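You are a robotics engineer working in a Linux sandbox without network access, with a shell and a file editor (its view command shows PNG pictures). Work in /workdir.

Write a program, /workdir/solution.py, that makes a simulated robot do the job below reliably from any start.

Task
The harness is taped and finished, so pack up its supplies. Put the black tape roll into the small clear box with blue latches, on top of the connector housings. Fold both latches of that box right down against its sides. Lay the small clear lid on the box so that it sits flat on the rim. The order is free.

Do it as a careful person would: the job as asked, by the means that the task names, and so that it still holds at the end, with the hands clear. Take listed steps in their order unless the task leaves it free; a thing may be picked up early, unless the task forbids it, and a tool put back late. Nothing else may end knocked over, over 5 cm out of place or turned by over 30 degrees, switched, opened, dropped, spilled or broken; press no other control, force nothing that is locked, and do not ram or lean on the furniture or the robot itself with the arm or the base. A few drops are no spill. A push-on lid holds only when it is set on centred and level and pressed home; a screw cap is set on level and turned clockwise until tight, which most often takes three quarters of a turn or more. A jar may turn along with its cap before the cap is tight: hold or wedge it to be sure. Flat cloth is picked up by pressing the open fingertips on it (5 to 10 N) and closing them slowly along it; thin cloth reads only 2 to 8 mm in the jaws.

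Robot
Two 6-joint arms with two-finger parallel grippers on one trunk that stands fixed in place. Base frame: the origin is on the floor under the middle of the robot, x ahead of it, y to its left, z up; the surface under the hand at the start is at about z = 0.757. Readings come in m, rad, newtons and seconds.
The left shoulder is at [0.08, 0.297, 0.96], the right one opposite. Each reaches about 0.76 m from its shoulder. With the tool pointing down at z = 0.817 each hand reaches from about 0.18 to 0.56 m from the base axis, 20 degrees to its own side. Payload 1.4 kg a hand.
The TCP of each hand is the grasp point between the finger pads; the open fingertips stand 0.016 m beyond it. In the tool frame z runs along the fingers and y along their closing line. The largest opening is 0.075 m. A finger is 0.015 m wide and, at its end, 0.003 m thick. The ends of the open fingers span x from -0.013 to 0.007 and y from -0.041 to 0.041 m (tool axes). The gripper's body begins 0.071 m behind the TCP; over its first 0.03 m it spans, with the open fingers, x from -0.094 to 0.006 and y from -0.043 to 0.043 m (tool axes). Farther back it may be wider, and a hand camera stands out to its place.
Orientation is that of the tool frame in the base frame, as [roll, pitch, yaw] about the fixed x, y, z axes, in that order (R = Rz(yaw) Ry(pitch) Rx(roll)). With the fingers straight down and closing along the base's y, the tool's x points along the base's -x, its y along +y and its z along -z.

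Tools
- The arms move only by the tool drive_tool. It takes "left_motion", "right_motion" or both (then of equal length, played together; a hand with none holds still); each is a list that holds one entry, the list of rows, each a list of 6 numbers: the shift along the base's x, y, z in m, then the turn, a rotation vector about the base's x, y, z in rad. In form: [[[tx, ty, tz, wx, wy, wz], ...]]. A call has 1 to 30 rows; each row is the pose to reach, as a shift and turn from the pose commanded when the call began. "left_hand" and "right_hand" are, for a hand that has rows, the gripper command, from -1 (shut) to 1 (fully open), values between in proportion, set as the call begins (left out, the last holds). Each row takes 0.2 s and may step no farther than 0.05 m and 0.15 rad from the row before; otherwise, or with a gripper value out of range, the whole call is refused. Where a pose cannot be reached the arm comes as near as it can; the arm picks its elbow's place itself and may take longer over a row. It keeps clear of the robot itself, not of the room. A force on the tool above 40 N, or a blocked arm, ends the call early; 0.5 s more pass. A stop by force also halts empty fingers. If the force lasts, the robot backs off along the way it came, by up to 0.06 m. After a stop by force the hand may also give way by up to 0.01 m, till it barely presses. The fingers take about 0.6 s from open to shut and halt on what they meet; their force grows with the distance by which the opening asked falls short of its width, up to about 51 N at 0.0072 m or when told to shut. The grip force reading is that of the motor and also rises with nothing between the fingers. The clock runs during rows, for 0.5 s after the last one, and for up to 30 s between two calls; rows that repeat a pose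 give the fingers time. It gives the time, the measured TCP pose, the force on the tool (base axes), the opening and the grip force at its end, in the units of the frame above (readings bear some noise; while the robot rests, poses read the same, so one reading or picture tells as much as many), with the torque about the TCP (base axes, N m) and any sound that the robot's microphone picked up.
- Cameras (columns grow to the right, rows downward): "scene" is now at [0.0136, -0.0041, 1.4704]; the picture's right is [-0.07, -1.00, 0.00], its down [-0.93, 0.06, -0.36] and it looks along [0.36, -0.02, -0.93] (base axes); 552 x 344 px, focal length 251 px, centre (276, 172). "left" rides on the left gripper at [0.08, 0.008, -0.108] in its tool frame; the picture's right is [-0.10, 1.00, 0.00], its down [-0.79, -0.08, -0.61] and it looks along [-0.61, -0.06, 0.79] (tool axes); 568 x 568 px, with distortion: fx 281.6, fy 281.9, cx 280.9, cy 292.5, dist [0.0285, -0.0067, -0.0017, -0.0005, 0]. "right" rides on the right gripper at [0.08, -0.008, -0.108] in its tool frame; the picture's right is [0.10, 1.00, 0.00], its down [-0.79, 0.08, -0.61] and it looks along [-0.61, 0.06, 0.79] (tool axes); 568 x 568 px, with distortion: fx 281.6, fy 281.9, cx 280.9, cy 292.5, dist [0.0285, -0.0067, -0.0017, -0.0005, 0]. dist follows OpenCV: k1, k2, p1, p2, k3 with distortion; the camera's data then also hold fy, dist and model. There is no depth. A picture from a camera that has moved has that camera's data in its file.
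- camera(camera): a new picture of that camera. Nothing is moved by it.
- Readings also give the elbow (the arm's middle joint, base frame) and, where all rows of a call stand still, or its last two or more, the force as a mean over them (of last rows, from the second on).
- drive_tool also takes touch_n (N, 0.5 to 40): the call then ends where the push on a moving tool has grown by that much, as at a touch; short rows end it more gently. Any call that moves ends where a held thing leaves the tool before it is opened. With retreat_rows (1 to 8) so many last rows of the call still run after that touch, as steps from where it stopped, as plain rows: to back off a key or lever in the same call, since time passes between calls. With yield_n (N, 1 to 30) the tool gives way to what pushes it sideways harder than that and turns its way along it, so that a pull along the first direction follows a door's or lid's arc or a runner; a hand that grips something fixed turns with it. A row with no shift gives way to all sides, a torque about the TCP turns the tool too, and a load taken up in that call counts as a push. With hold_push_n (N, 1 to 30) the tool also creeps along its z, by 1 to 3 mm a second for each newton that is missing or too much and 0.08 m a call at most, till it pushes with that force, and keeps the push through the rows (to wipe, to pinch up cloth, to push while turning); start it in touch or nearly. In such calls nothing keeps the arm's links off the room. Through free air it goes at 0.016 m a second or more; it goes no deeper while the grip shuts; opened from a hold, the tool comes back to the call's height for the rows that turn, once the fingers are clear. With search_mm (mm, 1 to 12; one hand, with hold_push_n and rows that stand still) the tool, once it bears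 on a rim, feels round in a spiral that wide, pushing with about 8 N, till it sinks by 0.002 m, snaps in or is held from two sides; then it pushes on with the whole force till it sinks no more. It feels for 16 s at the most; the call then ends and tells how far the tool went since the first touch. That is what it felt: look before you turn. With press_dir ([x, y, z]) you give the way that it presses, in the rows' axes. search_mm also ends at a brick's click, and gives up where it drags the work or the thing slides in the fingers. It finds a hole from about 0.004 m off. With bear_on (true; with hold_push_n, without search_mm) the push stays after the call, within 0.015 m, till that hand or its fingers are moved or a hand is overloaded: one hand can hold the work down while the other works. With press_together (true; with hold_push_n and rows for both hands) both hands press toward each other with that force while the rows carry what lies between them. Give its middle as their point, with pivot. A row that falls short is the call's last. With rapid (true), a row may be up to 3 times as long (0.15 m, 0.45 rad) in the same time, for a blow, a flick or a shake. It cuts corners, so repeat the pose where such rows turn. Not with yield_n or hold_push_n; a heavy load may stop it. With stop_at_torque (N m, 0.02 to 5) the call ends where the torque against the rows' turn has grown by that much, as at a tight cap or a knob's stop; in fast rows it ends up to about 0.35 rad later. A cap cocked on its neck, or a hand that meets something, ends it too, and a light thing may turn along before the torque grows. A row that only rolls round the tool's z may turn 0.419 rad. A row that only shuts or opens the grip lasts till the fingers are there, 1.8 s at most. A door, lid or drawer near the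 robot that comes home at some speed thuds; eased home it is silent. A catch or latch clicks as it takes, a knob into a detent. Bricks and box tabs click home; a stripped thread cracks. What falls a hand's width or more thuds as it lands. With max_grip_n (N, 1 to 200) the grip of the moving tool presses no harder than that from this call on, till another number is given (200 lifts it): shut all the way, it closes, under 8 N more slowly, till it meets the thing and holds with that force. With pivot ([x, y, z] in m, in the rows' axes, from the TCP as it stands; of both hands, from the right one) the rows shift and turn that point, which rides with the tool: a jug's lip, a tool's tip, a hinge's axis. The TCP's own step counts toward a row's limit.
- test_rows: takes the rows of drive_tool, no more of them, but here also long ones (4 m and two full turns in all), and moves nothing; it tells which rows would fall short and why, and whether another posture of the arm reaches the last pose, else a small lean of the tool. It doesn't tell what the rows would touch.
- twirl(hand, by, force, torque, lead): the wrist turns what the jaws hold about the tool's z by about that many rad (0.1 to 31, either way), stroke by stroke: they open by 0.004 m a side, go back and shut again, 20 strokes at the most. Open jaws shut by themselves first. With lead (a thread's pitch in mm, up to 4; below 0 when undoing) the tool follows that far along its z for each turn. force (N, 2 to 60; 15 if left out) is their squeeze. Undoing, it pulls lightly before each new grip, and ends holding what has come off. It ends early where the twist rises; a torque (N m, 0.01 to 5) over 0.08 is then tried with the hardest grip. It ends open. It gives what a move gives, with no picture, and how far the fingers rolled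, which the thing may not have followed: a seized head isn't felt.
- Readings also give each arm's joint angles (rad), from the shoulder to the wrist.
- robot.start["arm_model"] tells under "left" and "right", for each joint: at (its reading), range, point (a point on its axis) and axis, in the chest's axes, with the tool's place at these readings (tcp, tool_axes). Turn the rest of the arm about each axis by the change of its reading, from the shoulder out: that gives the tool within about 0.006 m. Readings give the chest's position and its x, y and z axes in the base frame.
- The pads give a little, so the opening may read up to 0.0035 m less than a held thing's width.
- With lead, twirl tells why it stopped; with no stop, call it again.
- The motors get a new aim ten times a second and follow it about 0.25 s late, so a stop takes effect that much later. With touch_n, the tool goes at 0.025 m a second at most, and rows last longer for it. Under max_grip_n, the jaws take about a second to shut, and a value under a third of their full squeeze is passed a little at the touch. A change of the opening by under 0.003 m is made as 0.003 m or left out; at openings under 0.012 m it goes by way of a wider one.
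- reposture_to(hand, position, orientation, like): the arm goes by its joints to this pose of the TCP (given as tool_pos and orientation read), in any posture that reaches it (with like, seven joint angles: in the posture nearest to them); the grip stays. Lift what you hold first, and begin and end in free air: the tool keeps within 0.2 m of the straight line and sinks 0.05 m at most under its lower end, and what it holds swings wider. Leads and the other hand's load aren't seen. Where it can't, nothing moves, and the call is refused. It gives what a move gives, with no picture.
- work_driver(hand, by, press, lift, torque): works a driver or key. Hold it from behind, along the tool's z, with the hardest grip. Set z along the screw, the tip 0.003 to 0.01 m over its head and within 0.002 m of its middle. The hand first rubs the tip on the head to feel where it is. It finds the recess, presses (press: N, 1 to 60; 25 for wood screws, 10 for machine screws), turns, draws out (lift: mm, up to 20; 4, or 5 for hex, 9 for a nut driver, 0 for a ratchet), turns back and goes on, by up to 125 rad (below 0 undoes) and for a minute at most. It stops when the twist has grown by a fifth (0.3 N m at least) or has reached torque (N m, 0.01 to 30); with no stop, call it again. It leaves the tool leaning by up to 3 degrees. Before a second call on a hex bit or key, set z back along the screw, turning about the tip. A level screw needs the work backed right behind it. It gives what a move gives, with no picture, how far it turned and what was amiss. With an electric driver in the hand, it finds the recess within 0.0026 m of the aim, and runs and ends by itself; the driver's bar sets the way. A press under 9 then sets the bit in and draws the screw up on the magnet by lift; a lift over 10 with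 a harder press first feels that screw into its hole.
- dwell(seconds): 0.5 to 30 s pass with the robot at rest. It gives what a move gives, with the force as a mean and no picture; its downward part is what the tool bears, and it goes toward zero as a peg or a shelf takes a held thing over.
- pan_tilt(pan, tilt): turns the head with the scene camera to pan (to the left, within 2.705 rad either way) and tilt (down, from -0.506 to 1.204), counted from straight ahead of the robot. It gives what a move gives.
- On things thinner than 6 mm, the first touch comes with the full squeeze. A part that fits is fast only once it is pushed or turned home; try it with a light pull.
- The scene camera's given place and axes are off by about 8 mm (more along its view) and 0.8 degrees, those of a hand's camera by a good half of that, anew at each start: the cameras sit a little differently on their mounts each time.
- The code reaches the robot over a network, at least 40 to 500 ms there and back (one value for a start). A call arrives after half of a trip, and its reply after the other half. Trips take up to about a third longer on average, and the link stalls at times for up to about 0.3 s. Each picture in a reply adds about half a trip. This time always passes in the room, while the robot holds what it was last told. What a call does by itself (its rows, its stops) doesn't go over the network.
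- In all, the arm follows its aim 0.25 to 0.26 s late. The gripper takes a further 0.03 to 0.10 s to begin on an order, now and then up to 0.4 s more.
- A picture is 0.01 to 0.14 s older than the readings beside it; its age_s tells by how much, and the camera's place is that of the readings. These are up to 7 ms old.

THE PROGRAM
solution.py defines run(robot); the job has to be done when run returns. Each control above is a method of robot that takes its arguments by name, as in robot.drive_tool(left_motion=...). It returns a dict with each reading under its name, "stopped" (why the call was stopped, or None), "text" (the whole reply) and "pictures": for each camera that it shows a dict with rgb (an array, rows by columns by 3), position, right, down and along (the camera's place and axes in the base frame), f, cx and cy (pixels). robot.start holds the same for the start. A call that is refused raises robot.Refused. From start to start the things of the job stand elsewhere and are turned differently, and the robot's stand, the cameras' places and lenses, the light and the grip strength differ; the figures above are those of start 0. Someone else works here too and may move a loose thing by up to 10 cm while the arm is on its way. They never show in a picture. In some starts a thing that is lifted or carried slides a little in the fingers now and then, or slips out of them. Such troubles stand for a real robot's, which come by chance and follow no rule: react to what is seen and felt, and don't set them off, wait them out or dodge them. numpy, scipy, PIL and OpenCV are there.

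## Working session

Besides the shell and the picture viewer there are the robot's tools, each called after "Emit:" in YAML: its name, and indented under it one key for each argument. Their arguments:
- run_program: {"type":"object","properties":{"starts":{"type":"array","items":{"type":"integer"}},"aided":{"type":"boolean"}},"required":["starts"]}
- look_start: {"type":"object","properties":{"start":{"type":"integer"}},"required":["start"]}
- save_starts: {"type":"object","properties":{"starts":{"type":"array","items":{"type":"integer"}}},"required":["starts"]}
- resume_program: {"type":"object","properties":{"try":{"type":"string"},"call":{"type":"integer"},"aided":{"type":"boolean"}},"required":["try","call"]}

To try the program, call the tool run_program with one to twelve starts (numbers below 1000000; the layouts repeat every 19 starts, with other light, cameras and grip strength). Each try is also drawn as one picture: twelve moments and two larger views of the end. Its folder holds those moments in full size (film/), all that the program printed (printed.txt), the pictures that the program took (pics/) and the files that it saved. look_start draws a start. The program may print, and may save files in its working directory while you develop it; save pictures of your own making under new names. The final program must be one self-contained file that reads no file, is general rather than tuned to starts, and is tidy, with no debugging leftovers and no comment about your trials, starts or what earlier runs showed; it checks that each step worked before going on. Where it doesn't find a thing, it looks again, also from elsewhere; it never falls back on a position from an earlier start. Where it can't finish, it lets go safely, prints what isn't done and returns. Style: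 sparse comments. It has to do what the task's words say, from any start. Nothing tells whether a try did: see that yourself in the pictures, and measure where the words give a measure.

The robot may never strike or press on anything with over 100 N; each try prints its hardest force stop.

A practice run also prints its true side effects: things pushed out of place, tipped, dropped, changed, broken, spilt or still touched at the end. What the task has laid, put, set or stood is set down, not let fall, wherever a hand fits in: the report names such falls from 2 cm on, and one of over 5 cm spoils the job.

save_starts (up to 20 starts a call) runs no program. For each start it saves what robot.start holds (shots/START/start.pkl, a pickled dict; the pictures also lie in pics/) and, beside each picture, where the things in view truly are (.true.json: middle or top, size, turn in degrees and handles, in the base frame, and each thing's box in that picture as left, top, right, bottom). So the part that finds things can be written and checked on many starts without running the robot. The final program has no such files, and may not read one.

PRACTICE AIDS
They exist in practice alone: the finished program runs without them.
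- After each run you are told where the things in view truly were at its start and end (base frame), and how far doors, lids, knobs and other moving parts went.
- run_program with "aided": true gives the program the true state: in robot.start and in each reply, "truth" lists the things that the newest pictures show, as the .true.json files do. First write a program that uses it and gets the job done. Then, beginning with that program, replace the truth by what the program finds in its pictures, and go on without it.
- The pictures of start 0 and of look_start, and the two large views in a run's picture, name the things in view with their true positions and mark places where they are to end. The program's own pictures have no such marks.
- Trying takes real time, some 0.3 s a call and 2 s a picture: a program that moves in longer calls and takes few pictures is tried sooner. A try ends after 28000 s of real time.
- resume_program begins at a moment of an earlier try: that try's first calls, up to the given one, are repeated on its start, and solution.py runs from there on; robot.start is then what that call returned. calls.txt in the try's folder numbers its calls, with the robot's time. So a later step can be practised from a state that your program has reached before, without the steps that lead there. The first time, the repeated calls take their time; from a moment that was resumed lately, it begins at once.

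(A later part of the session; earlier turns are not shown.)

```bash
cd /workdir && ls && wc -l src/*.py && cat src/j_job.py
```

```text
cal
dev
pics
runs
shots
solution.py
src
start0
   66 src/a_geom.py
   96 src/b_kin.py
   75 src/c_body.py
  129 src/d_view.py
  238 src/e_calib.py
  200 src/f_box.py
  208 src/g_things.py
  220 src/h_rig.py
  256 src/i_plan.py
  402 src/j_job.py
 1890 total


# ---------------------------------------------------------------- the job

ROUNDS = 16
Carried = collections.namedtuple("Carried", "arm thing grasp width held")


class Job:
    def __init__(self, robot):
        self.rig = Rig(robot)
        self.arms = self.rig.arms
        self.rng = np.random.default_rng(0)
        self.table = WORK_AREA[2]
        self.box = self.home = self.tape = self.lid = self.tester = None
        self.holder = self.carried = self.way = None
        self.surveyed, self.lost, self.packed = [], True, False

    def others(self, apart_from=None, floor=0.012):
        """Obstacles other than the box. The floor allows for the leads and small parts that lie about."""
        absent = (None, apart_from, self.carried and self.carried.thing)
        things = [thing.obstacle() for thing in (self.tape, self.lid) if thing not in absent]
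        return [slab(self.table + floor), CHEST, self.tester, *things]

    def everything(self, apart_from=None, floor=0.012):
        return self.others(apart_from, floor) + self.box.blocks()

    def anything(self):
        """Obstacles while it is not known where things are."""
        return [slab(self.table + 0.06), CHEST]

    def park(self, arm, blocks=None):
        if np.abs(arm.q - arm.rest).max() > 0.1:
            arm.travel(arm.rest, blocks or self.everything())

    def let_go(self):
        """Open and raise the hands, except that one which carries a thing keeps it."""
        if self.carried and abs(self.carried.arm.width - self.carried.held) > 0.5 * self.carried.held:
            self.forget_load()
        for arm in sorted(self.arms, key=lambda arm: arm is self.holder):
            if arm.tip[2] < self.table + 0.09:
                arm.relax()
                if not len(arm.load):
                    arm.open(arm.width + 0.02)
                    arm.withdraw(-0.025 * arm.pose[1][:, 2])
                arm.withdraw(max(self.table + 0.095 - arm.tip[2], 0.01) * Z)
            if not len(arm.load):
                self.park(arm, self.anything())
        self.holder = None

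    # ------------------------------------------------------------ looking

    def look_round(self, arm, targets, count, steep=False):
        views = []
        if not len(arm.load):
            for q in viewpoints(arm, targets, count, self.anything(), self.rng, steep):
                arm.travel(q, self.anything(), 1)
                views.append(arm.look())
            self.park(arm, self.anything())
        return views

    def survey(self):
        """Look at the table from many postures, and fit the arms' errors and the table's height to the pictures."""
        self.rig.call("pan_tilt", pan=0, tilt=0.95)
        box = spot_box([self.rig.overview()], self.table)
        middle = box.centre if box else WORK_AREA
        views = self.look_round(self.rig.left, [middle, middle, WORK_AREA - 0.1 * X], 12)
        views += self.look_round(self.rig.right, [middle, WORK_AREA - [0.12, 0.13, 0], WORK_AREA + [0.07, -0.2, 0]], 15)
        table = calibrate(views, [arm.chain for arm in self.arms])
        if table is None:
            for arm in self.arms:
                arm.chain.error = ERROR_MEAN.copy()
            raise Setback("the pictures do not fit together")
        self.table, self.surveyed = table, views
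        return views

    def look_again(self):
        anywhere = [np.r_[self.rng.uniform(0.35, 0.68), self.rng.uniform(-0.4, 0.3), self.table] for _ in range(3)]
        places = [self.box and self.box.centre, self.tape and self.tape.top, self.lid and self.lid.centre]
        targets = [np.r_[place[:2], self.table + 0.01] for place in places if place is not None]
        targets += anywhere if len(targets) < 3 or self.lost else []
        return [view for arm in self.arms for view in self.look_round(arm, targets, len(targets) + 1, not self.lost)]

    def observe(self):
        """Find out how everything stands."""
        views = self.look_again() if self.surveyed else self.survey()
        self.lost = True
        box = find_box(views, self.table, self.box)
        LOG('observe', self, views, box)
        if box is None:
            raise Setback("the box was not found")
        if not self.box or np.linalg.norm(box.centre - self.box.centre) > 0.03:
            self.home = box
        old, self.box, carried = self.box, box, self.carried and self.carried.thing
        if self.packed:
            self.tape = Tape(following((self.tape.top, DOWN), old, box)[0], self.tape.scale)
        elif not isinstance(carried, Tape):
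            self.tape = find_tape(views, self.table, box, self.tape)
            self.packed = self.tape and box.obstacle()(self.tape.top) < -0.01
        tape = [self.tape.obstacle()] if self.tape else []
        self.tester = self.tester or find_tester(self.surveyed, self.table, tape + [box.obstacle()])
        if not isinstance(carried, Lid):
            self.lid = find_lid(views, self.table, box, [self.tester] + tape, self.lid)
        LOG('observed', self, views)
        if not (self.tape and self.lid):
            raise Setback(f"the {'lid' if self.tape else 'tape'} was not found")
        self.lost = False

    def go_to(self, way):
        arm, other = way.arm, self.rig.other(way.arm)
        self.way = way
        if other is not self.holder:
            self.park(other)
        arm.travel(way.q[0], self.everything(), None if self.carried else opening(way.width))

    def check_box(self, view, folds=(0.02, 0.02)):
        box = self.box.refined([view], [0.004, 0.004, 0.0005, 0.03, 0.001, *folds])
        LOG('check', self, view, box)
        if not box.fits([view]):
            raise Setback("the box is not as it was expected")
        self.box = box

    def come_to(self, way):
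        """Bring a hand to the start of a way at the box, look, and return the poses for the box as it stands."""
        old = self.box
        self.go_to(way)
        self.check_box(way.arm.look())
        if np.linalg.norm(self.box.centre - old.centre) > 0.015:
            raise Setback("the box has moved")
        poses = [following(pose, old, self.box) for pose in way.poses]
        way.arm.settle(poses[0], 0.003)
        return poses

    # ------------------------------------------------------------ the box and its latches

    def take_box(self, way):
        arm, poses = way.arm, self.come_to(way)
        arm.slide(poses[1], step=0.01)
        arm.settle(poses[1], 0.002, 2)
        self.holder = arm
        arm.shut(30)
        LOG('took', self, arm)
        if not 0.001 < arm.width < 0.006:
            raise Setback("the fingers missed the wall of the box")
        return poses

    def leave_box(self):
        if self.holder:
            self.park(self.rig.other(self.holder))
            arm, self.holder = self.holder, None
            arm.relax()
            arm.open(0.024)
            arm.withdraw(0.04 * Z)

    def move_box(self, centre, yaw):
        self.leave_box()
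        goal = Box(np.r_[centre[:2], self.box.centre[2]], yaw, self.box.scale, self.box.folded)
        found = ranked(way for arm in self.arms for way in moving_ways(arm, self.box, self.others(), goal))
        if not found:
            raise Setback("the box cannot be turned")
        arm, grasp = found[0].arm, self.take_box(found[0])[1]
        box = self.box
        stages = [Box(box.centre + s * (goal.centre - box.centre), box.yaw + s * wrap(yaw - box.yaw, np.pi), box.scale,
                      box.folded) for s in np.linspace(0.2, 1, 5)]
        arm.slide(*[following(grasp, box, stage) for stage in stages], step=0.004)
        self.box = stages[-1]
        self.leave_box()
        self.check_box(arm.look())

    def hold_box(self, work, side):
        """Hold the box down so that the other hand can work on a latch. Returns the way of that hand."""
        cost, way, hold = paired(self.arms, work, self.box, self.others(), side)
        if self.holder:
            standing, aimed = (self.holder.balls(q)[0] for q in (self.holder.q, self.holder.aimed_joints()))
            for option in work(self.rig.other(self.holder), self.box, self.others(), side):
                if option.cost < cost + 1 and arm_gap(option, standing, aimed) > 0.02:
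                    return option
        if way is None:
            raise Setback("a latch is out of reach")
        self.leave_box()
        old = self.box
        self.take_box(hold)
        hold.arm.push(hold.arm.q, -HOLD_DOWN * Z)
        LOG('held', self, hold.arm)
        return way._replace(poses=[following(pose, old, self.box) for pose in way.poses])

    def tilt_latch(self, side):
        way = self.hold_box(tilting_ways, side)
        arm = way.arm
        _, *arc, clear = self.come_to(way)
        arm.slide(arc[0], step=0.01)
        arm.settle(arc[0], 0.002, 3)
        arm.shut(50)
        LOG('pinched', self, arm, side)
        if not 0.003 < arm.width < 0.014:
            raise Setback("the fingers missed a latch")
        arm.slide(*arc[1:], step=0.005)
        LOG('tilted', self, arm, side)
        across = arm.pose[1][:, 1]
        self.box = self.box.with_fold(side, np.arctan(-across[2] / (across @ self.box.out(side))))
        arm.relax()
        arm.open(way.width)
        arm.slide(clear)
        self.check_latch(arm, side, TILTED)

    def sweep_latch(self, side):
        way = self.hold_box(sweeping_ways, side)
        arm, holder = way.arm, self.holder
        _, first, _, last, clear = self.come_to(way)
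        out, held_at = self.box.out(side), holder.tip
        hub = shifted(last, -SWEEP_RADIUS * spoke(out, SWEEP_END))
        arm.slide(first, step=0.01)
        arm.settle(first, 0.002, 3)
        angle, force = self.box.folded[side] - 0.5, 2.5
        while angle < SWEEP_END - 0.15 and force < (21 if angle > 2.25 else 31):
            dragged = (holder.tip - held_at) * [1, 1, 0]
            goal = shifted(hub, dragged + SWEEP_RADIUS * spoke(out, min(angle + 0.35, SWEEP_END)))
            arm.push(arm.chain.reading(*goal), force * spoke(out, 0.75 * angle + 0.625 * np.pi))
            reached = arm.tip - tip_of(hub) - (holder.tip - held_at) * [1, 1, 0]
            angle, before = np.arctan2(reached @ out, reached[2]), angle
            LOG('press %d a %.0f r %.0f d %.0f' % (force, np.degrees(angle), 1e3 * np.hypot(reached @ out, reached[2]), 1e3 * dragged @ out), self, arm, side)
            force += 2.5 * (angle < before + 0.12)
        self.box = self.box.with_fold(side, angle)
        arm.relax()
        arm.withdraw(clear[0] - last[0] + 0.02 * Z)
        self.check_latch(arm, side, SWEPT)

    def squeeze_latch(self, side):
        self.leave_box()
        found = [way for arm in self.arms for way in squeezing_ways(arm, self.box, self.others(), side)[:1]]
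        if not found:
            raise Setback("a latch is out of reach")
        way = min(found, key=lambda way: way.cost + 0.3 * np.abs(way.q[0] - way.arm.q).max())
        arm = way.arm
        over, grasp = self.come_to(way)
        # A finger that bears on the latch's lip jams, so the bites start above the lip and follow it down.
        depth = np.clip(self.box.hinge(side)[2] - self.box.latch(side)[2, 2] - 0.004, 0.003, SQUEEZE_DEPTH)
        for _ in range(8):
            bite = shifted(grasp, (SQUEEZE_DEPTH - depth) * Z)
            arm.slide(bite, step=0.01)
            arm.settle(bite, 0.0015, 3)
            arm.shut(200)
            LOG('shut %.0f' % (depth * 1e3), self, arm, side)
            if depth > SQUEEZE_DEPTH - 0.002 and arm.width < 0.0145:
                break
            depth = depth - 0.003 if arm.width > 0.026 else min(depth + 0.005, SQUEEZE_DEPTH)
            arm.open(way.width)
        if not 0.008 < arm.width < 0.0145:
            raise Setback("a latch was not squeezed flat")
        self.box = self.box.with_fold(side, np.pi)
        arm.open(0.04)
        arm.slide(over)
        self.check_latch(arm, side, FOLDED - 0.1)
        self.box = self.box.with_fold(side, np.pi)

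    def check_latch(self, arm, side, fold):
        self.check_box(arm.look(), 0.02 + 0.2 * np.eye(2)[side])
        if self.box.folded[side] < fold:
            raise Setback("a latch did not go far enough")

    def fold_latches(self):
        while sides := [side for side in (0, 1) if self.box.folded[side] < FOLDED]:
            side = min(sides, key=lambda side: latch_cost(self.arms, self.box, self.others(), side))
            if turn := handiest_turn(self.arms, self.box, self.others(), side):
                self.move_box(self.box.centre, self.box.yaw + turn)
            for stage, fold in ((self.tilt_latch, TILTED), (self.sweep_latch, SWEPT), (self.squeeze_latch, np.inf)):
                if self.box.folded[side] < fold:
                    stage(side)

    def box_astray(self):
        return (abs(wrap(self.box.yaw - self.home.yaw, np.pi)) > 0.3
                or np.linalg.norm(self.box.centre - self.home.centre) > 0.03)

    # ------------------------------------------------------------ the tape and the lid

    def reach_for(self, thing, taking_ways, putting_ways):
        """Bring a hand over a thing. Returns its way and what it sees from there."""
        way = best_taking((way for arm in self.arms for way in taking_ways(arm, thing, self.everything(thing, -0.005))),
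                          lambda way: putting_ways(way.arm, thing, way.poses[1], way.width, self.box, self.others(thing)))
        if way is None:
            raise Setback("a thing is out of reach")
        self.go_to(way)
        return way, way.arm.look()

    def pick_up(self, thing, way, poses, force, widths):
        arm, (over, grasp) = way.arm, poses
        arm.settle(over, 0.002)
        arm.slide(between(over, grasp, 0.45), step=0.008)
        arm.settle(between(over, grasp, 0.45), 0.002, 3)
        arm.slide(grasp, step=0.008)
        arm.settle(grasp, 0.0015, 3)
        arm.shut(force)
        LOG('grasped', self, arm)
        if not widths[0] < arm.width < widths[1]:
            raise Setback("the fingers missed what they were to take")
        p, R = arm.pose
        p = p + (tip_of(grasp) - arm.tip) @ R[:, 1] * R[:, 1]  # the jaws centre the thing between them
        balls = thing.balls()
        arm.load = np.c_[(balls[:, :3] - p) @ R, balls[:, 3]]
        self.carried = Carried(arm, thing, (p, grasp[1]), way.width, arm.width)
        arm.slide(over, step=0.008)

    def way_down(self, putting_ways):
        arm, thing, grasp, width, _ = self.carried
        found = putting_ways(arm, thing, grasp, width, self.box, self.others())
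        if not found:
            self.put_back()
            raise Setback("the box is out of reach")
        return found[0]

    def forget_load(self):
        self.carried.arm.load, self.carried = np.zeros((0, 4)), None

    def release(self):
        arm, width = self.carried.arm, self.carried.width
        self.forget_load()
        arm.open(width)
        arm.withdraw(0.05 * Z)

    def put_back(self):
        arm, grasp = self.carried.arm, self.carried.grasp
        arm.travel(arm.chain.reading(*shifted(grasp, 0.025 * Z)), self.everything())
        arm.slide(grasp, step=0.005)
        self.release()

    def pack_tape(self):
        if not self.carried:
            old = self.tape
            way, view = self.reach_for(old, tape_taking_ways, tape_putting_ways)
            self.tape = old.refined([view], (0.002, 0.002, 0, 0))
            LOG('tape', self, view, old)
            if self.tape.agreement([view]) < 0.06:
                raise Setback("the tape has moved")
            self.pick_up(self.tape, way, [shifted(pose, self.tape.top - old.top) for pose in way.poses], 25,
                         (0.048, 0.072) if way.width == WIDEST else (0.007, 0.026))
        arm, (_, down) = self.carried.arm, self.come_to(self.way_down(tape_putting_ways))
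        arm.slide(shifted(down, 0.012 * Z), step=0.015)
        arm.slide(shifted(down, -0.003 * Z), step=0.004)
        LOG('lowered', self, arm)
        self.release()
        self.tape = Tape(self.box.centre + (HOUSINGS + TAPE_HEIGHT) * Z, self.tape.scale)

    def lay_lid(self):
        if not self.carried:
            way, view = self.reach_for(self.lid, lid_taking_ways, lid_putting_ways)
            seen = self.lid.refined([view])
            LOG('lid', self, view, seen)
            distance, angle = apart((seen.centre, seen.axes), (self.lid.centre, self.lid.axes))
            if not self.lid.on_box and not (seen.fits([view]) and distance < 0.008 and angle < 0.08):
                raise Setback("the lid has moved")
            self.pick_up(self.lid, way, way.poses, 25, (0.002, 0.009))
        way = self.way_down(lid_putting_ways)
        arm, down = way.arm, way.poses[1]
        self.go_to(way)
        view = arm.look(clear_load=True)
        seen = self.tape.refined([view], (0.002, 0.002, 0, 0))
        LOG('tape', self, view, seen)
        if seen.agreement([view]) < 0.03 or np.linalg.norm(seen.top - self.tape.top) > 0.006:
            raise Setback("the box has moved")
        arm.slide(shifted(down, 0.005 * Z), step=0.005)
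        arm.settle(shifted(down, 0.005 * Z), 0.001)
        LOG('over', self, arm)
        arm.slide(shifted(down, -0.002 * Z), step=0.002)
        arm.settle(shifted(down, (arm.pose[0] - down[0]) * Z), 0.001, 3)
        LOG('home', self, arm)
        self.release()
        self.lid = Lid(self.box.rim(), rot(self.box.yaw * Z), True)

    # ------------------------------------------------------------ the whole

    def undone(self):
        """What remains to be done, in order: what is amiss, and the step that mends it."""
        box, tape, lid = self.box, self.tape, self.lid
        seated = lid and (np.linalg.norm(lid.centre - box.rim()) < 0.005
                          and abs(wrap(heading(lid.axes[:, 0]) - box.yaw, np.pi)) < 0.05)
        steps = [(box and box.folded.min() >= FOLDED, "the latches are not both folded down", self.fold_latches),
                 (not box or not self.box_astray(), "the box is not back in its place",
                  lambda: self.move_box(self.home.centre, self.home.yaw)),
                 (self.packed, "the tape is not in the box", self.pack_tape),
                 (seated, "the lid does not sit on the rim", self.lay_lid)]
        return [step[1:] for step in steps if not step[0]]

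    def work(self):
        for _ in range(ROUNDS):
            try:
                self.way = None
                self.let_go()
                self.observe()
                if not self.undone():
                    return
                self.undone()[0][1]()
            except Setback as setback:
                print(f"Setback: {setback}.")
                if self.way:
                    self.way.arm.shunned.append(self.way.q[0])
        try:
            self.let_go()
            if self.carried:
                self.put_back()
                self.let_go()
        except Setback as setback:
            print(f"Setback: {setback}.")
```

```bash
cd /workdir && cat src/h_rig.py src/i_plan.py
```

```text
# ---------------------------------------------------------------- moving the arms

STICTION = np.array([0.004, 0.014, 0.008, 0.005, 0.004, 0.006])  # rad by which each joint trails its aim
ROW_SHIFT, ROW_TURN, WIDEST = 0.04, 0.12, 0.075


class Setback(Exception):
    """A step that did not go as planned."""


def apart(a, b):
    """Distance and angle between two poses."""
    return np.linalg.norm(a[0] - b[0]), np.linalg.norm(rotvec(a[1] @ b[1].T))


def between(a, b, share):
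    return a[0] + share * (b[0] - a[0]), rot(share * rotvec(b[1] @ a[1].T)) @ a[1]


def line(a, b, step):
    distance, angle = apart(a, b)
    n = int(max(1, np.ceil(distance / step), np.ceil(angle / (ROW_TURN * min(1, 0.3 + step / ROW_SHIFT)))))
    return [between(a, b, (i + 1) / n) for i in range(n)]


def joint_path(route, step):
    return np.concatenate([np.linspace(a, b, 2 + int(np.abs(b - a).max() / step)) for a, b in zip(route, route[1:])])


def tip_of(pose):
    return pose[0] + pose[1] @ TIP


def opening(width):
    return 2 * width / WIDEST - 1


class Arm:
    """One arm. Its methods take and give true poses; `read` and `aim` are poses as the motors have them."""

    def __init__(self, rig, name):
        start = rig.robot.start
        self.rig, self.name, self.side = rig, name, 1 if name == "left" else -1
        self.chain = Chain(start["arm_model"][name], np.array(start["chest position"]))
        self.q, self.slack = np.array(start[name + "_joint angles"])[JOINTS], np.zeros(6)
        self.update(start)
        self.aim = self.read
        self.load = np.zeros((0, 4))  # balls in the tool frame
        self.shunned = []  # postures in which a step went wrong
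        self.rest = self.joints_for((np.array([0.2, 0.5 * self.side, 1.0]), tool(0.5 * self.side)))

    def update(self, reply):
        if self.name + "_tool_pos" not in reply:
            return
        q = np.array(reply[self.name + "_joint angles"])[JOINTS]
        self.slack = np.where(np.abs(q - self.q) > 0.0015, np.sign(q - self.q), self.slack)
        self.q = q
        self.read = (np.array(reply[self.name + "_tool_pos"]),
                     Rotation.from_euler("xyz", reply[self.name + "_orientation"]).as_matrix())
        self.force, self.width = np.array(reply[self.name + "_force"]), reply[self.name + "_width"]

    @property
    def pose(self):
        return self.chain.carry(self.q, self.slack, *self.read)[:2]

    @property
    def tip(self):
        return tip_of(self.pose)

    def joints_for(self, pose, margin=0.03):
        q = self.chain.reading(*pose)
        return q if self.chain.room(q) > margin else None

    def aimed_joints(self):
        q = self.chain.solve(*self.aim)
        return self.q if np.isnan(q).any() else q

    def drive(self, aims, grip=None, **options):
        """Run through aims."""
        aims = list(aims)
        if grip is not None:
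            options[self.name + "_hand"] = float(grip)
        while aims:
            p, R = self.aim
            n = next((i for i, aim in enumerate(aims[:30]) if apart(aim, self.aim)[1] > 1.4), 30)
            part, aims = aims[:n], aims[n:]
            rows = [np.r_[a[0] - p, rotvec(a[1] @ R.T)].tolist() for a in part]
            reply = self.rig.call("drive_tool", **{self.name + "_motion": [rows]}, **options)
            self.aim = part[-1]
            if reply["stopped"] or ("out of reach" in reply["text"] and self.astray()):
                self.aim = self.read
                raise Setback(f"the {self.name} arm was stopped: {reply['stopped'] or 'out of reach'}")

    def astray(self):
        distance, angle = apart(self.aim, self.read)
        return distance > 0.018 or angle > 0.06

    def glide(self, *goals, pace=1.0, grip=None):
        """Move the aim through joint angles along straight lines of the joints."""
        aims, last = [], self.aim
        path = self.chain.frames(joint_path([self.aimed_joints(), *goals], 0.02 * pace))
        for i, aim in enumerate(zip(*path[:2])):
            distance, angle = apart(aim, last)
            if i == len(path[0]) - 1 or distance > 0.7 * pace * ROW_SHIFT or angle > 0.7 * pace * ROW_TURN:
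                aims += line(last, aim, ROW_SHIFT)
                last = aim
        self.drive(aims + [last], grip)

    def balls(self, q):
        centres, radii = arm_balls(self.chain, q, self.width)
        p, R = self.chain.frames(q + self.chain.bend(q))[:2]
        load = (p + self.chain.error[FOOT_SHIFT])[..., None, :] + self.load[:, :3] @ np.swapaxes(R, -1, -2)
        return np.concatenate([load, centres], -2), np.r_[self.load[:, 3], radii]

    def clearance(self, q, blocks):
        other, balls = self.rig.other(self), self.balls(q)
        return np.min([block_gap(some(balls, slice(-UPPER_ARM)), blocks), own_gap(balls),
                       gap(balls, other.balls(other.q)), gap(balls, other.balls(other.aimed_joints()))], axis=0)

    def travel(self, goal, blocks, grip=None):
        """Go to read joint angles, rising and swinging aside to keep clear of the blocks and the other arm."""
        if self.astray():
            self.aim = self.read
        rise, swing = -np.eye(6)[1], self.side * self.chain.axes[0, 2] * np.eye(6)[0]
        exits = [np.array([up * rise]) for up in (0, 0.05, 0.12, 0.25, 0.5)]
        exits += [np.array([0.1 * rise + first * swing, 0.25 * rise + 0.4 * swing]) for first in (0, 0.15)]
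        routes = [[self.q, *self.q + first, *via, *goal + last[::-1], goal]
                  for via in ([], [self.rest]) for first in exits for last in exits]
        best = -np.inf, None
        for route in sorted(routes, key=lambda route: np.abs(np.diff(route, axis=0))[:, :3].sum()):
            path = joint_path(route, 0.03)
            clear, places = self.clearance(path, blocks), self.chain.frames(path)[0]
            need = np.min([clear[i] - 0.003 + 0.25 * np.linalg.norm(places - places[i], axis=1) for i in (0, -1)], 0)
            spare = (clear - np.minimum(need, 0.04)).min()
            if spare > best[0] and self.chain.room(path).min() > min(0, self.chain.room(self.q)) - 0.01:
                best = spare, route
            if best[0] >= 0:
                break
        if best[0] < -0.015:
            raise Setback(f"there is no clear way for the {self.name} arm")
        arrival = next((goal - q for q in best[1][::-1] if (q != goal).any()), 0.0)
        self.glide(*best[1][1:-2], *best[1][-2:] + STICTION * np.clip(arrival / 0.02, -1, 1), grip=grip)

    def push(self, q, force, pace=0.25):
        """Aim so that the fingertips, once at joint angles q, push with a force."""
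        self.glide(self.chain.strained(q, force), pace=pace)

    def aims_for(self, poses, step):
        aims, last, q = [], self.aim, self.q
        for pose in poses:
            new = self.joints_for(pose, -0.02)
            if new is None:
                raise Setback(f"a pose is out of the {self.name} arm's reach")
            aim = self.chain.frames(new + STICTION * np.clip((new - q) / 0.01, -1, 1))[:2]
            aims += line(last, aim, step)
            last, q = aim, new
        return aims

    def slide(self, *poses, step=0.02):
        """Go through poses along straight lines."""
        self.drive(self.aims_for(poses, step))

    def withdraw(self, shift):
        goal = shifted(self.pose, shift)
        if self.joints_for(goal, 0) is None:
            self.glide(self.q - 2 * shift[2] * np.eye(6)[1], pace=0.5)
        else:
            self.slide(goal, step=0.01)

    def shut(self, force):
        self.drive([self.aim] * 7, -1, max_grip_n=force)

    def open(self, width):
        self.drive([self.aim] * 3, opening(min(width, WIDEST)))

    def relax(self):
        self.push(self.q, np.zeros(3))

    def settle(self, pose, tolerance=0.0015, tries=5):
        """Work off what the joints' friction leaves of the way to a pose. Returns the distance left."""
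        goal = self.joints_for(pose, -0.02)
        for i in range(tries):
            distance, angle = apart(self.pose, pose)
            if goal is None or (distance < tolerance and angle < 8 * tolerance):
                break
            aimed, miss = self.aimed_joints(), goal - self.q
            way = np.sign(miss) * (np.abs(miss) > 0.0025)
            loose = np.clip(0.7 * STICTION - way * (aimed - self.q), 0, 1.5 * STICTION) * (i < 2)
            aimed = np.clip(aimed + way * (np.abs(miss) + loose), goal - 0.05, goal + 0.05)
            self.drive(line(self.aim, self.chain.frames(aimed)[:2], 0.01))
        return apart(self.pose, pose)[0]

    def look(self, clear_load=False):
        picture = self.rig.call("camera", camera=self.name)["pictures"][self.name]
        return View(picture, self.rig.arms, self, () if clear_load else self.load)


class Rig:
    """The robot with its two arms."""

    def __init__(self, robot):
        self.robot = robot
        self.arms = self.left, self.right = [Arm(self, name) for name in HANDS]

    def call(self, control, **arguments):
        try:
            reply = getattr(self.robot, control)(**arguments)
        except self.robot.Refused as refusal:
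            raise Setback(f"{control} was refused: {refusal}") from refusal
        for arm in self.arms:
            arm.update(reply)
        return reply

    def other(self, arm):
        return self.right if arm is self.left else self.left

    def overview(self):
        return View(self.call("camera", camera="scene")["pictures"]["scene"], self.arms)


# ---------------------------------------------------------------- choosing poses

LEANS = np.radians(np.arange(-30, 71, 10))
Way = collections.namedtuple("Way", "cost arm poses width q balls aimed")


def shortfall(value, enough):
    return np.clip(1 - value / enough, 0, None) ** 2


def viewpoints(arm, targets, count, blocks, rng, steep):
    """A route of postures, as unlike each other as may be, from which the hand's camera sees the targets in turn."""
    poses = []
    for target in itertools.islice(itertools.cycle(targets), 600):
        facing = heading(target - arm.chain.points[0])
        R = tool(facing + rng.uniform(-0.4, 0.4), rng.uniform(-0.2, 0.6) - 0.35 * steep, rng.uniform(-1.3, 1.3))
        sight = R @ [rng.uniform(-0.6, -0.3) + 0.15 * steep, rng.uniform(-0.25, 0.25), 1]
        eye = R @ [0.08, 0, -0.108]
        poses.append((target + sight * (rng.uniform(0.14, 0.22) + eye[2]) / min(sight[2], -0.1) - eye, R))
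    p, R = map(np.array, zip(*poses))
    q = arm.chain.reading(p, R)
    index = np.flatnonzero((arm.chain.room(q) > 0.1) & (p[:, 0] > 0.22) & (arm.side * p[:, 1] > -0.2))
    index = index[arm.clearance(q[index], blocks) > 0.04]
    if len(index) < 2 * count:
        return []
    scaled = q[index] / q[index].std(0) ** 0.7
    chosen = [0]
    while len(chosen) < count:
        novelty = np.linalg.norm(scaled[:, None] - scaled[chosen], axis=2).min(1)
        chosen.append((novelty * np.where((index - len(chosen)) % len(targets), 0.01, 1)).argmax())
    left, route = list(q[index[chosen]]), [arm.q]
    while left:
        route.append(left.pop(np.abs(left - route[-1]).max(1).argmin()))
    return route[1:]


def ways(arm, drafts, width, blocks, touched=(), force=np.zeros(3)):
    """Of the drafts (cost, poses), those that the arm can follow, best first. The fingers may meet what is touched."""
    p, R = (np.array([[pose[i] for pose in poses] for _, poses in drafts]) for i in (0, 1))
    q = arm.chain.reading(p, R)
    aimed = arm.chain.strained(q, force)
    room = np.minimum(arm.chain.room(q), arm.chain.room(aimed) + 0.02).min(1)
    index = np.flatnonzero(room > 0.03)
    balls, aimed = (arm_balls(arm.chain, angles[index], width) for angles in (q, aimed))
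    fingers = block_gap(some(balls, slice(FINGERS)), blocks).min(1)
    rest = np.minimum(block_gap(some(balls, slice(FINGERS, -UPPER_ARM)), [*blocks, *touched]), own_gap(balls)).min(1)
    cost = shortfall(room[index], 0.2) + 2 * shortfall(fingers, 0.01) + 3 * shortfall(rest, 0.03)
    cost += sum(0.6 * shortfall(np.linalg.norm(q[index, 0] - posture, axis=-1), 0.6) for posture in arm.shunned)
    found = [Way(cost[j] + drafts[i][0], arm, drafts[i][1], width, q[i], (balls[0][j], balls[1]), aimed[0][j])
             for j, i in enumerate(index) if fingers[j] > 0.003 and rest[j] > 0.008]
    return ranked(found)


def ranked(found):
    return sorted(found, key=lambda way: way.cost)


def pinch(tip, out, tilt, flip, lean):
    """Pose with the jaws across a wall, the hand tilted outward and leant along it, its lowest corner at tip."""
    along = np.cross(Z, out)
    turn = rot(tilt * along)
    R = turn @ tool(heading(along * flip), lean)
    return tip + 0.007 * abs(np.sin(lean)) * turn[:, 2] - R @ TIP, R


def split(box, others, *touched):
    blocks = box.blocks()
    return [b for k, b in enumerate(blocks) if k not in touched] + others, [blocks[k] for k in touched]


def following(pose, old, new):
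    """A pose at a box, carried along to the box's new place."""
    return turned(shifted(pose, new.centre - old.centre), new.centre, wrap(new.yaw - old.yaw, np.pi) * Z)


# ---------------------------------------------------------------- poses for the box and its latches

HOLD_DOWN, SWEEP_RADIUS, SWEEP_END, SQUEEZE_DEPTH = 12, 0.019, 2.6, 0.017
TILTED, SWEPT, FOLDED = 0.75, 2.1, 3.0  # folds from which a latch counts as past each stage


def wall_pinches(box, k, offsets):
    middle, axes, half = box.wall(k)
    for flip, lean, (cost, offset) in itertools.product((1, -1), LEANS, offsets):
        tip = middle + (half[2] - 0.02) * axes[:, 2] + offset
        grasp = pinch(tip, level(box.yaw + k * np.pi / 2), BOX_DRAFT, flip, lean)
        yield cost + 0.3 * lean ** 2, [shifted(grasp, 0.035 * axes[:, 2]), grasp]


def holding_ways(arm, box, others, side):
    """Ways to hold the box down by a short wall, far from one latch."""
    offsets = [(15 * (0.034 - away), -away * box.out(side)) for away in (-0.012, 0, 0.012, 0.024, 0.034)]
    return ranked(way for k in (1, 3) for way in
                  ways(arm, list(wall_pinches(box, k, offsets)), 0.024, *split(box, others, k), -HOLD_DOWN * Z))


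def moving_ways(arm, box, others, goal):
    """Ways to slide the box by a short wall to where the goal box stands."""
    found = []
    for k in (1, 3):
        drafts = [(cost, poses + [following(pose, box, goal) for pose in poses[::-1]])
                  for cost, poses in wall_pinches(box, k, [(15 * abs(d), d * box.out(0)) for d in (-0.015, 0, 0.015)])]
        found += [way for way in ways(arm, drafts, 0.024, others)
                  if block_gap(way.balls, split(box, [], k)[0])[:2].min() > 0.006]
    return ranked(found)


def tilting_ways(arm, box, others, side):
    """Ways to pinch a latch that is still up and turn it outward about its hinge."""
    out, hinge, folded = box.out(side), box.hinge(side), max(box.folded[side], 0)
    along = np.cross(Z, out)
    drafts = []
    for flip, lean, shift, last in itertools.product((1, -1), LEANS, (-0.025, 0, 0.025), (0.9, 1.05, 1.2)):
        grasp = pinch(hinge + shift * along - 0.003 * out + 0.008 * Z, out, 0, flip, lean)
        poses = [turned(grasp, hinge, angle * along) for angle in np.linspace(folded, last, 4)]
        poses = [shifted(poses[0], 0.03 * rot(folded * along)[:, 2]), *poses,
                 shifted(poses[-1], 0.028 * rot(last * along)[:, 2])]
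        drafts.append((0.3 * lean ** 2 + 10 * abs(shift) + 3 * (1.2 - last), poses))
    return ways(arm, drafts, 0.026, *split(box, others, 2 * side, 4 + side))


def spoke(out, angle):
    """Direction from a hinge, at an angle outward from upright."""
    return np.sin(angle) * out + np.cos(angle) * Z


def sweeping_ways(arm, box, others, side):
    """Ways to push a latch that stands out round its hinge with the shut fingers."""
    out, hinge, folded = box.out(side), box.hinge(side), box.folded[side]
    along = np.cross(Z, out)
    drafts = []
    for flip, lean, shift, tilt in itertools.product((1, -1), LEANS, (-0.025, 0, 0.025), (0.3, 0.5, 0.7, 0.9)):
        hub = pinch(hinge + shift * along - 0.003 * spoke(out, tilt + np.pi / 2), out, tilt, flip, lean)
        poses = [shifted(hub, SWEEP_RADIUS * spoke(out, angle)) for angle in (folded - 0.75, 1.9, SWEEP_END)]
        poses = [shifted(poses[0], 0.02 * spoke(out, tilt)), *poses, shifted(poses[-1], 0.03 * spoke(out, tilt))]
        drafts.append((0.5 * lean ** 2 + 10 * abs(shift) + 2 * abs(tilt - 0.7), poses))
    return ways(arm, drafts, 0.0, *split(box, others, 2 * side, 4 + side), -14 * Z)


def squeezing_ways(arm, box, others, side):
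    """Ways to squeeze a latch that hangs down against its wall."""
    out, hinge = box.out(side), box.hinge(side)
    drafts = []
    for flip, lean, shift in itertools.product((1, -1), LEANS, (-0.025, 0, 0.025)):
        grasp = pinch(hinge + shift * np.cross(Z, out) - 0.003 * out - SQUEEZE_DEPTH * Z, out, 0.06, flip, lean)
        drafts.append((0.5 * lean ** 2 + 20 * abs(shift), [shifted(grasp, 0.04 * Z), grasp]))
    return ways(arm, drafts, 0.058, *split(box, others, 2 * side, 4 + side))


def arm_gap(way, standing, aimed):
    """Clearance between a way and the other arm. The robot also keeps the arms' aims apart."""
    radii = way.balls[1]
    return np.min([gap((mine, radii), (theirs, radii)) for path, theirs in
                   ((way.balls[0], standing), (way.balls[0], aimed), (way.aimed[1:-1], aimed)) for mine in path], axis=0)


def paired(arms, work, box, others, side):
    """Cost and ways of working on a latch with one hand while the other holds the box."""
    best = np.inf, None, None
    for worker, holder in (arms, arms[::-1]):
        found = work(worker, box, others, side)[:30]
        holds = holding_ways(holder, box, others, side) if found else []
        if not holds:
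            continue
        standing, aimed, costs = map(np.array, zip(*[(way.balls[0][-1], way.aimed[-1], way.cost) for way in holds]))
        for way in found:
            if way.cost + costs[0] > best[0]:
                break
            gaps = arm_gap(way, standing, aimed)
            total = np.where(gaps > 0.012, way.cost + costs + 3 * shortfall(gaps, 0.04), np.inf)
            if total.min() < best[0]:
                best = total.min(), way, holds[total.argmin()]
    return best


def latch_cost(arms, box, others, side):
    """How awkward the rest of the work on a latch is."""
    fold, hanging = box.folded[side], box.with_fold(side, SWEEP_END)
    cost = min([way.cost for arm in arms for way in squeezing_ways(arm, hanging, others, side)], default=np.inf)
    if fold < TILTED and cost < np.inf:
        cost += paired(arms, tilting_ways, box, others, side)[0]
    if fold < SWEPT and cost < np.inf:
        cost += paired(arms, sweeping_ways, box.with_fold(side, max(fold, 1.0)), others, side)[0]
    return cost


def handiest_turn(arms, box, others, side):
    """The turn of the box, if any, that brings a latch within easy reach."""
    corners = np.array(list(itertools.product((-1, 0, 1), (-1, 0, 1), [1]))) * np.r_[BOX_HALF, 0.016]
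    best = latch_cost(arms, box, others, side), 0.0
    for turn in np.outer((0.25, 0.4, 0.55, 0.75, 1.0, 1.3), (1, -1)).ravel():
        swept = np.concatenate([box.centre + corners @ rot((box.yaw + t) * Z).T for t in np.linspace(0, turn, 6)[1:]])
        cost = 2 + 3 * abs(turn) + 3 * (min(distance(swept).min() for distance in others) < 0.003)
        if cost < best[0]:
            cost += latch_cost(arms, Box(box.centre, box.yaw + turn, box.scale, box.folded), others, side)
            best = min(best, (cost, turn), key=lambda option: option[0])
    return best[1]


# ---------------------------------------------------------------- poses for the tape and the lid

def tape_taking_ways(arm, tape, blocks):
    """Ways to take the roll across its width or, where there is no room for that, by its wall."""
    wall, found = tape.scale * (TAPE_RADIUS + CORE_RADIUS) / 2 - 0.002, []
    for cost, offset, depth, width in ((0, 0, 0.013, WIDEST), (1.5, wall, 0.01, 0.042), (1.5, -wall, 0.01, 0.042)):
        drafts = []
        for yaw, lean in itertools.product(np.arange(32) * np.pi / 16, LEANS):
            out = level(yaw - np.pi / 2)
            tip = tape.top + offset * out - depth * Z + depth / 2 * np.tan(lean - 0.35) * level(yaw)
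            grasp = pinch(tip, out, 0, 1, lean)
            drafts.append((cost + 0.5 * (lean - 0.15) ** 2, [shifted(grasp, 0.03 * Z), grasp]))
        found += ways(arm, drafts, width, blocks)
    return ranked(found)


def tape_putting_ways(arm, tape, grasp, width, box, others):
    goal = box.centre + (HOUSINGS + TAPE_HEIGHT * tape.scale) * Z
    drafts = []
    for turn in np.arange(24) * np.pi / 12:
        pose = turned(shifted(grasp, goal - tape.top), goal, turn * Z)
        drafts.append((0.05 * abs(wrap(turn)), [shifted(pose, (BOX_HEIGHT - HOUSINGS + 0.015) * Z), pose]))
    return ways(arm, drafts, width, box.blocks()[:-1] + others)


def lid_taking_ways(arm, lid, blocks):
    """Ways to pinch the raised edge of the lid."""
    drafts, up = [], lid.axes[:, 2]
    for k, flip, lean, shift in itertools.product(range(4), (1, -1), LEANS, (-0.02, 0, 0.02)):
        out = level(k * np.pi / 2)
        tip = (LID_HALF[k % 2] - LID_RIB / 2) * out + shift * np.cross(Z, out) + (LID_HEIGHT - 0.009) * Z
        p, R = pinch(tip, out, 0, flip, lean)
        grasp = lid.centre + lid.axes @ p, lid.axes @ R
        drafts.append((0.4 * (k % 2) + 25 * abs(shift) + 0.5 * (lean - 0.15) ** 2, [shifted(grasp, 0.03 * up), grasp]))
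    return ways(arm, drafts, 0.026, blocks, [lid.obstacle()])


def lid_putting_ways(arm, lid, grasp, width, box, others):
    drafts = []
    for yaw in (box.yaw, box.yaw + np.pi):
        pose = turned(shifted(grasp, box.rim() - lid.centre), box.rim(), rotvec(rot(yaw * Z) @ lid.axes.T))
        drafts.append((0.1 * apart(grasp, pose)[1], [shifted(pose, 0.02 * Z), pose]))
    return ways(arm, drafts, width, others, box.blocks())


def best_taking(takings, putting):
    """The way of taking a thing that goes best with a way of putting it down, or None."""
    least, best = np.inf, None
    for way in ranked(takings)[:150]:
        if way.cost > least:
            break
        cost = way.cost + min((put.cost for put in putting(way)), default=np.inf)
        if cost < least:
            least, best = cost, way
    return best
```

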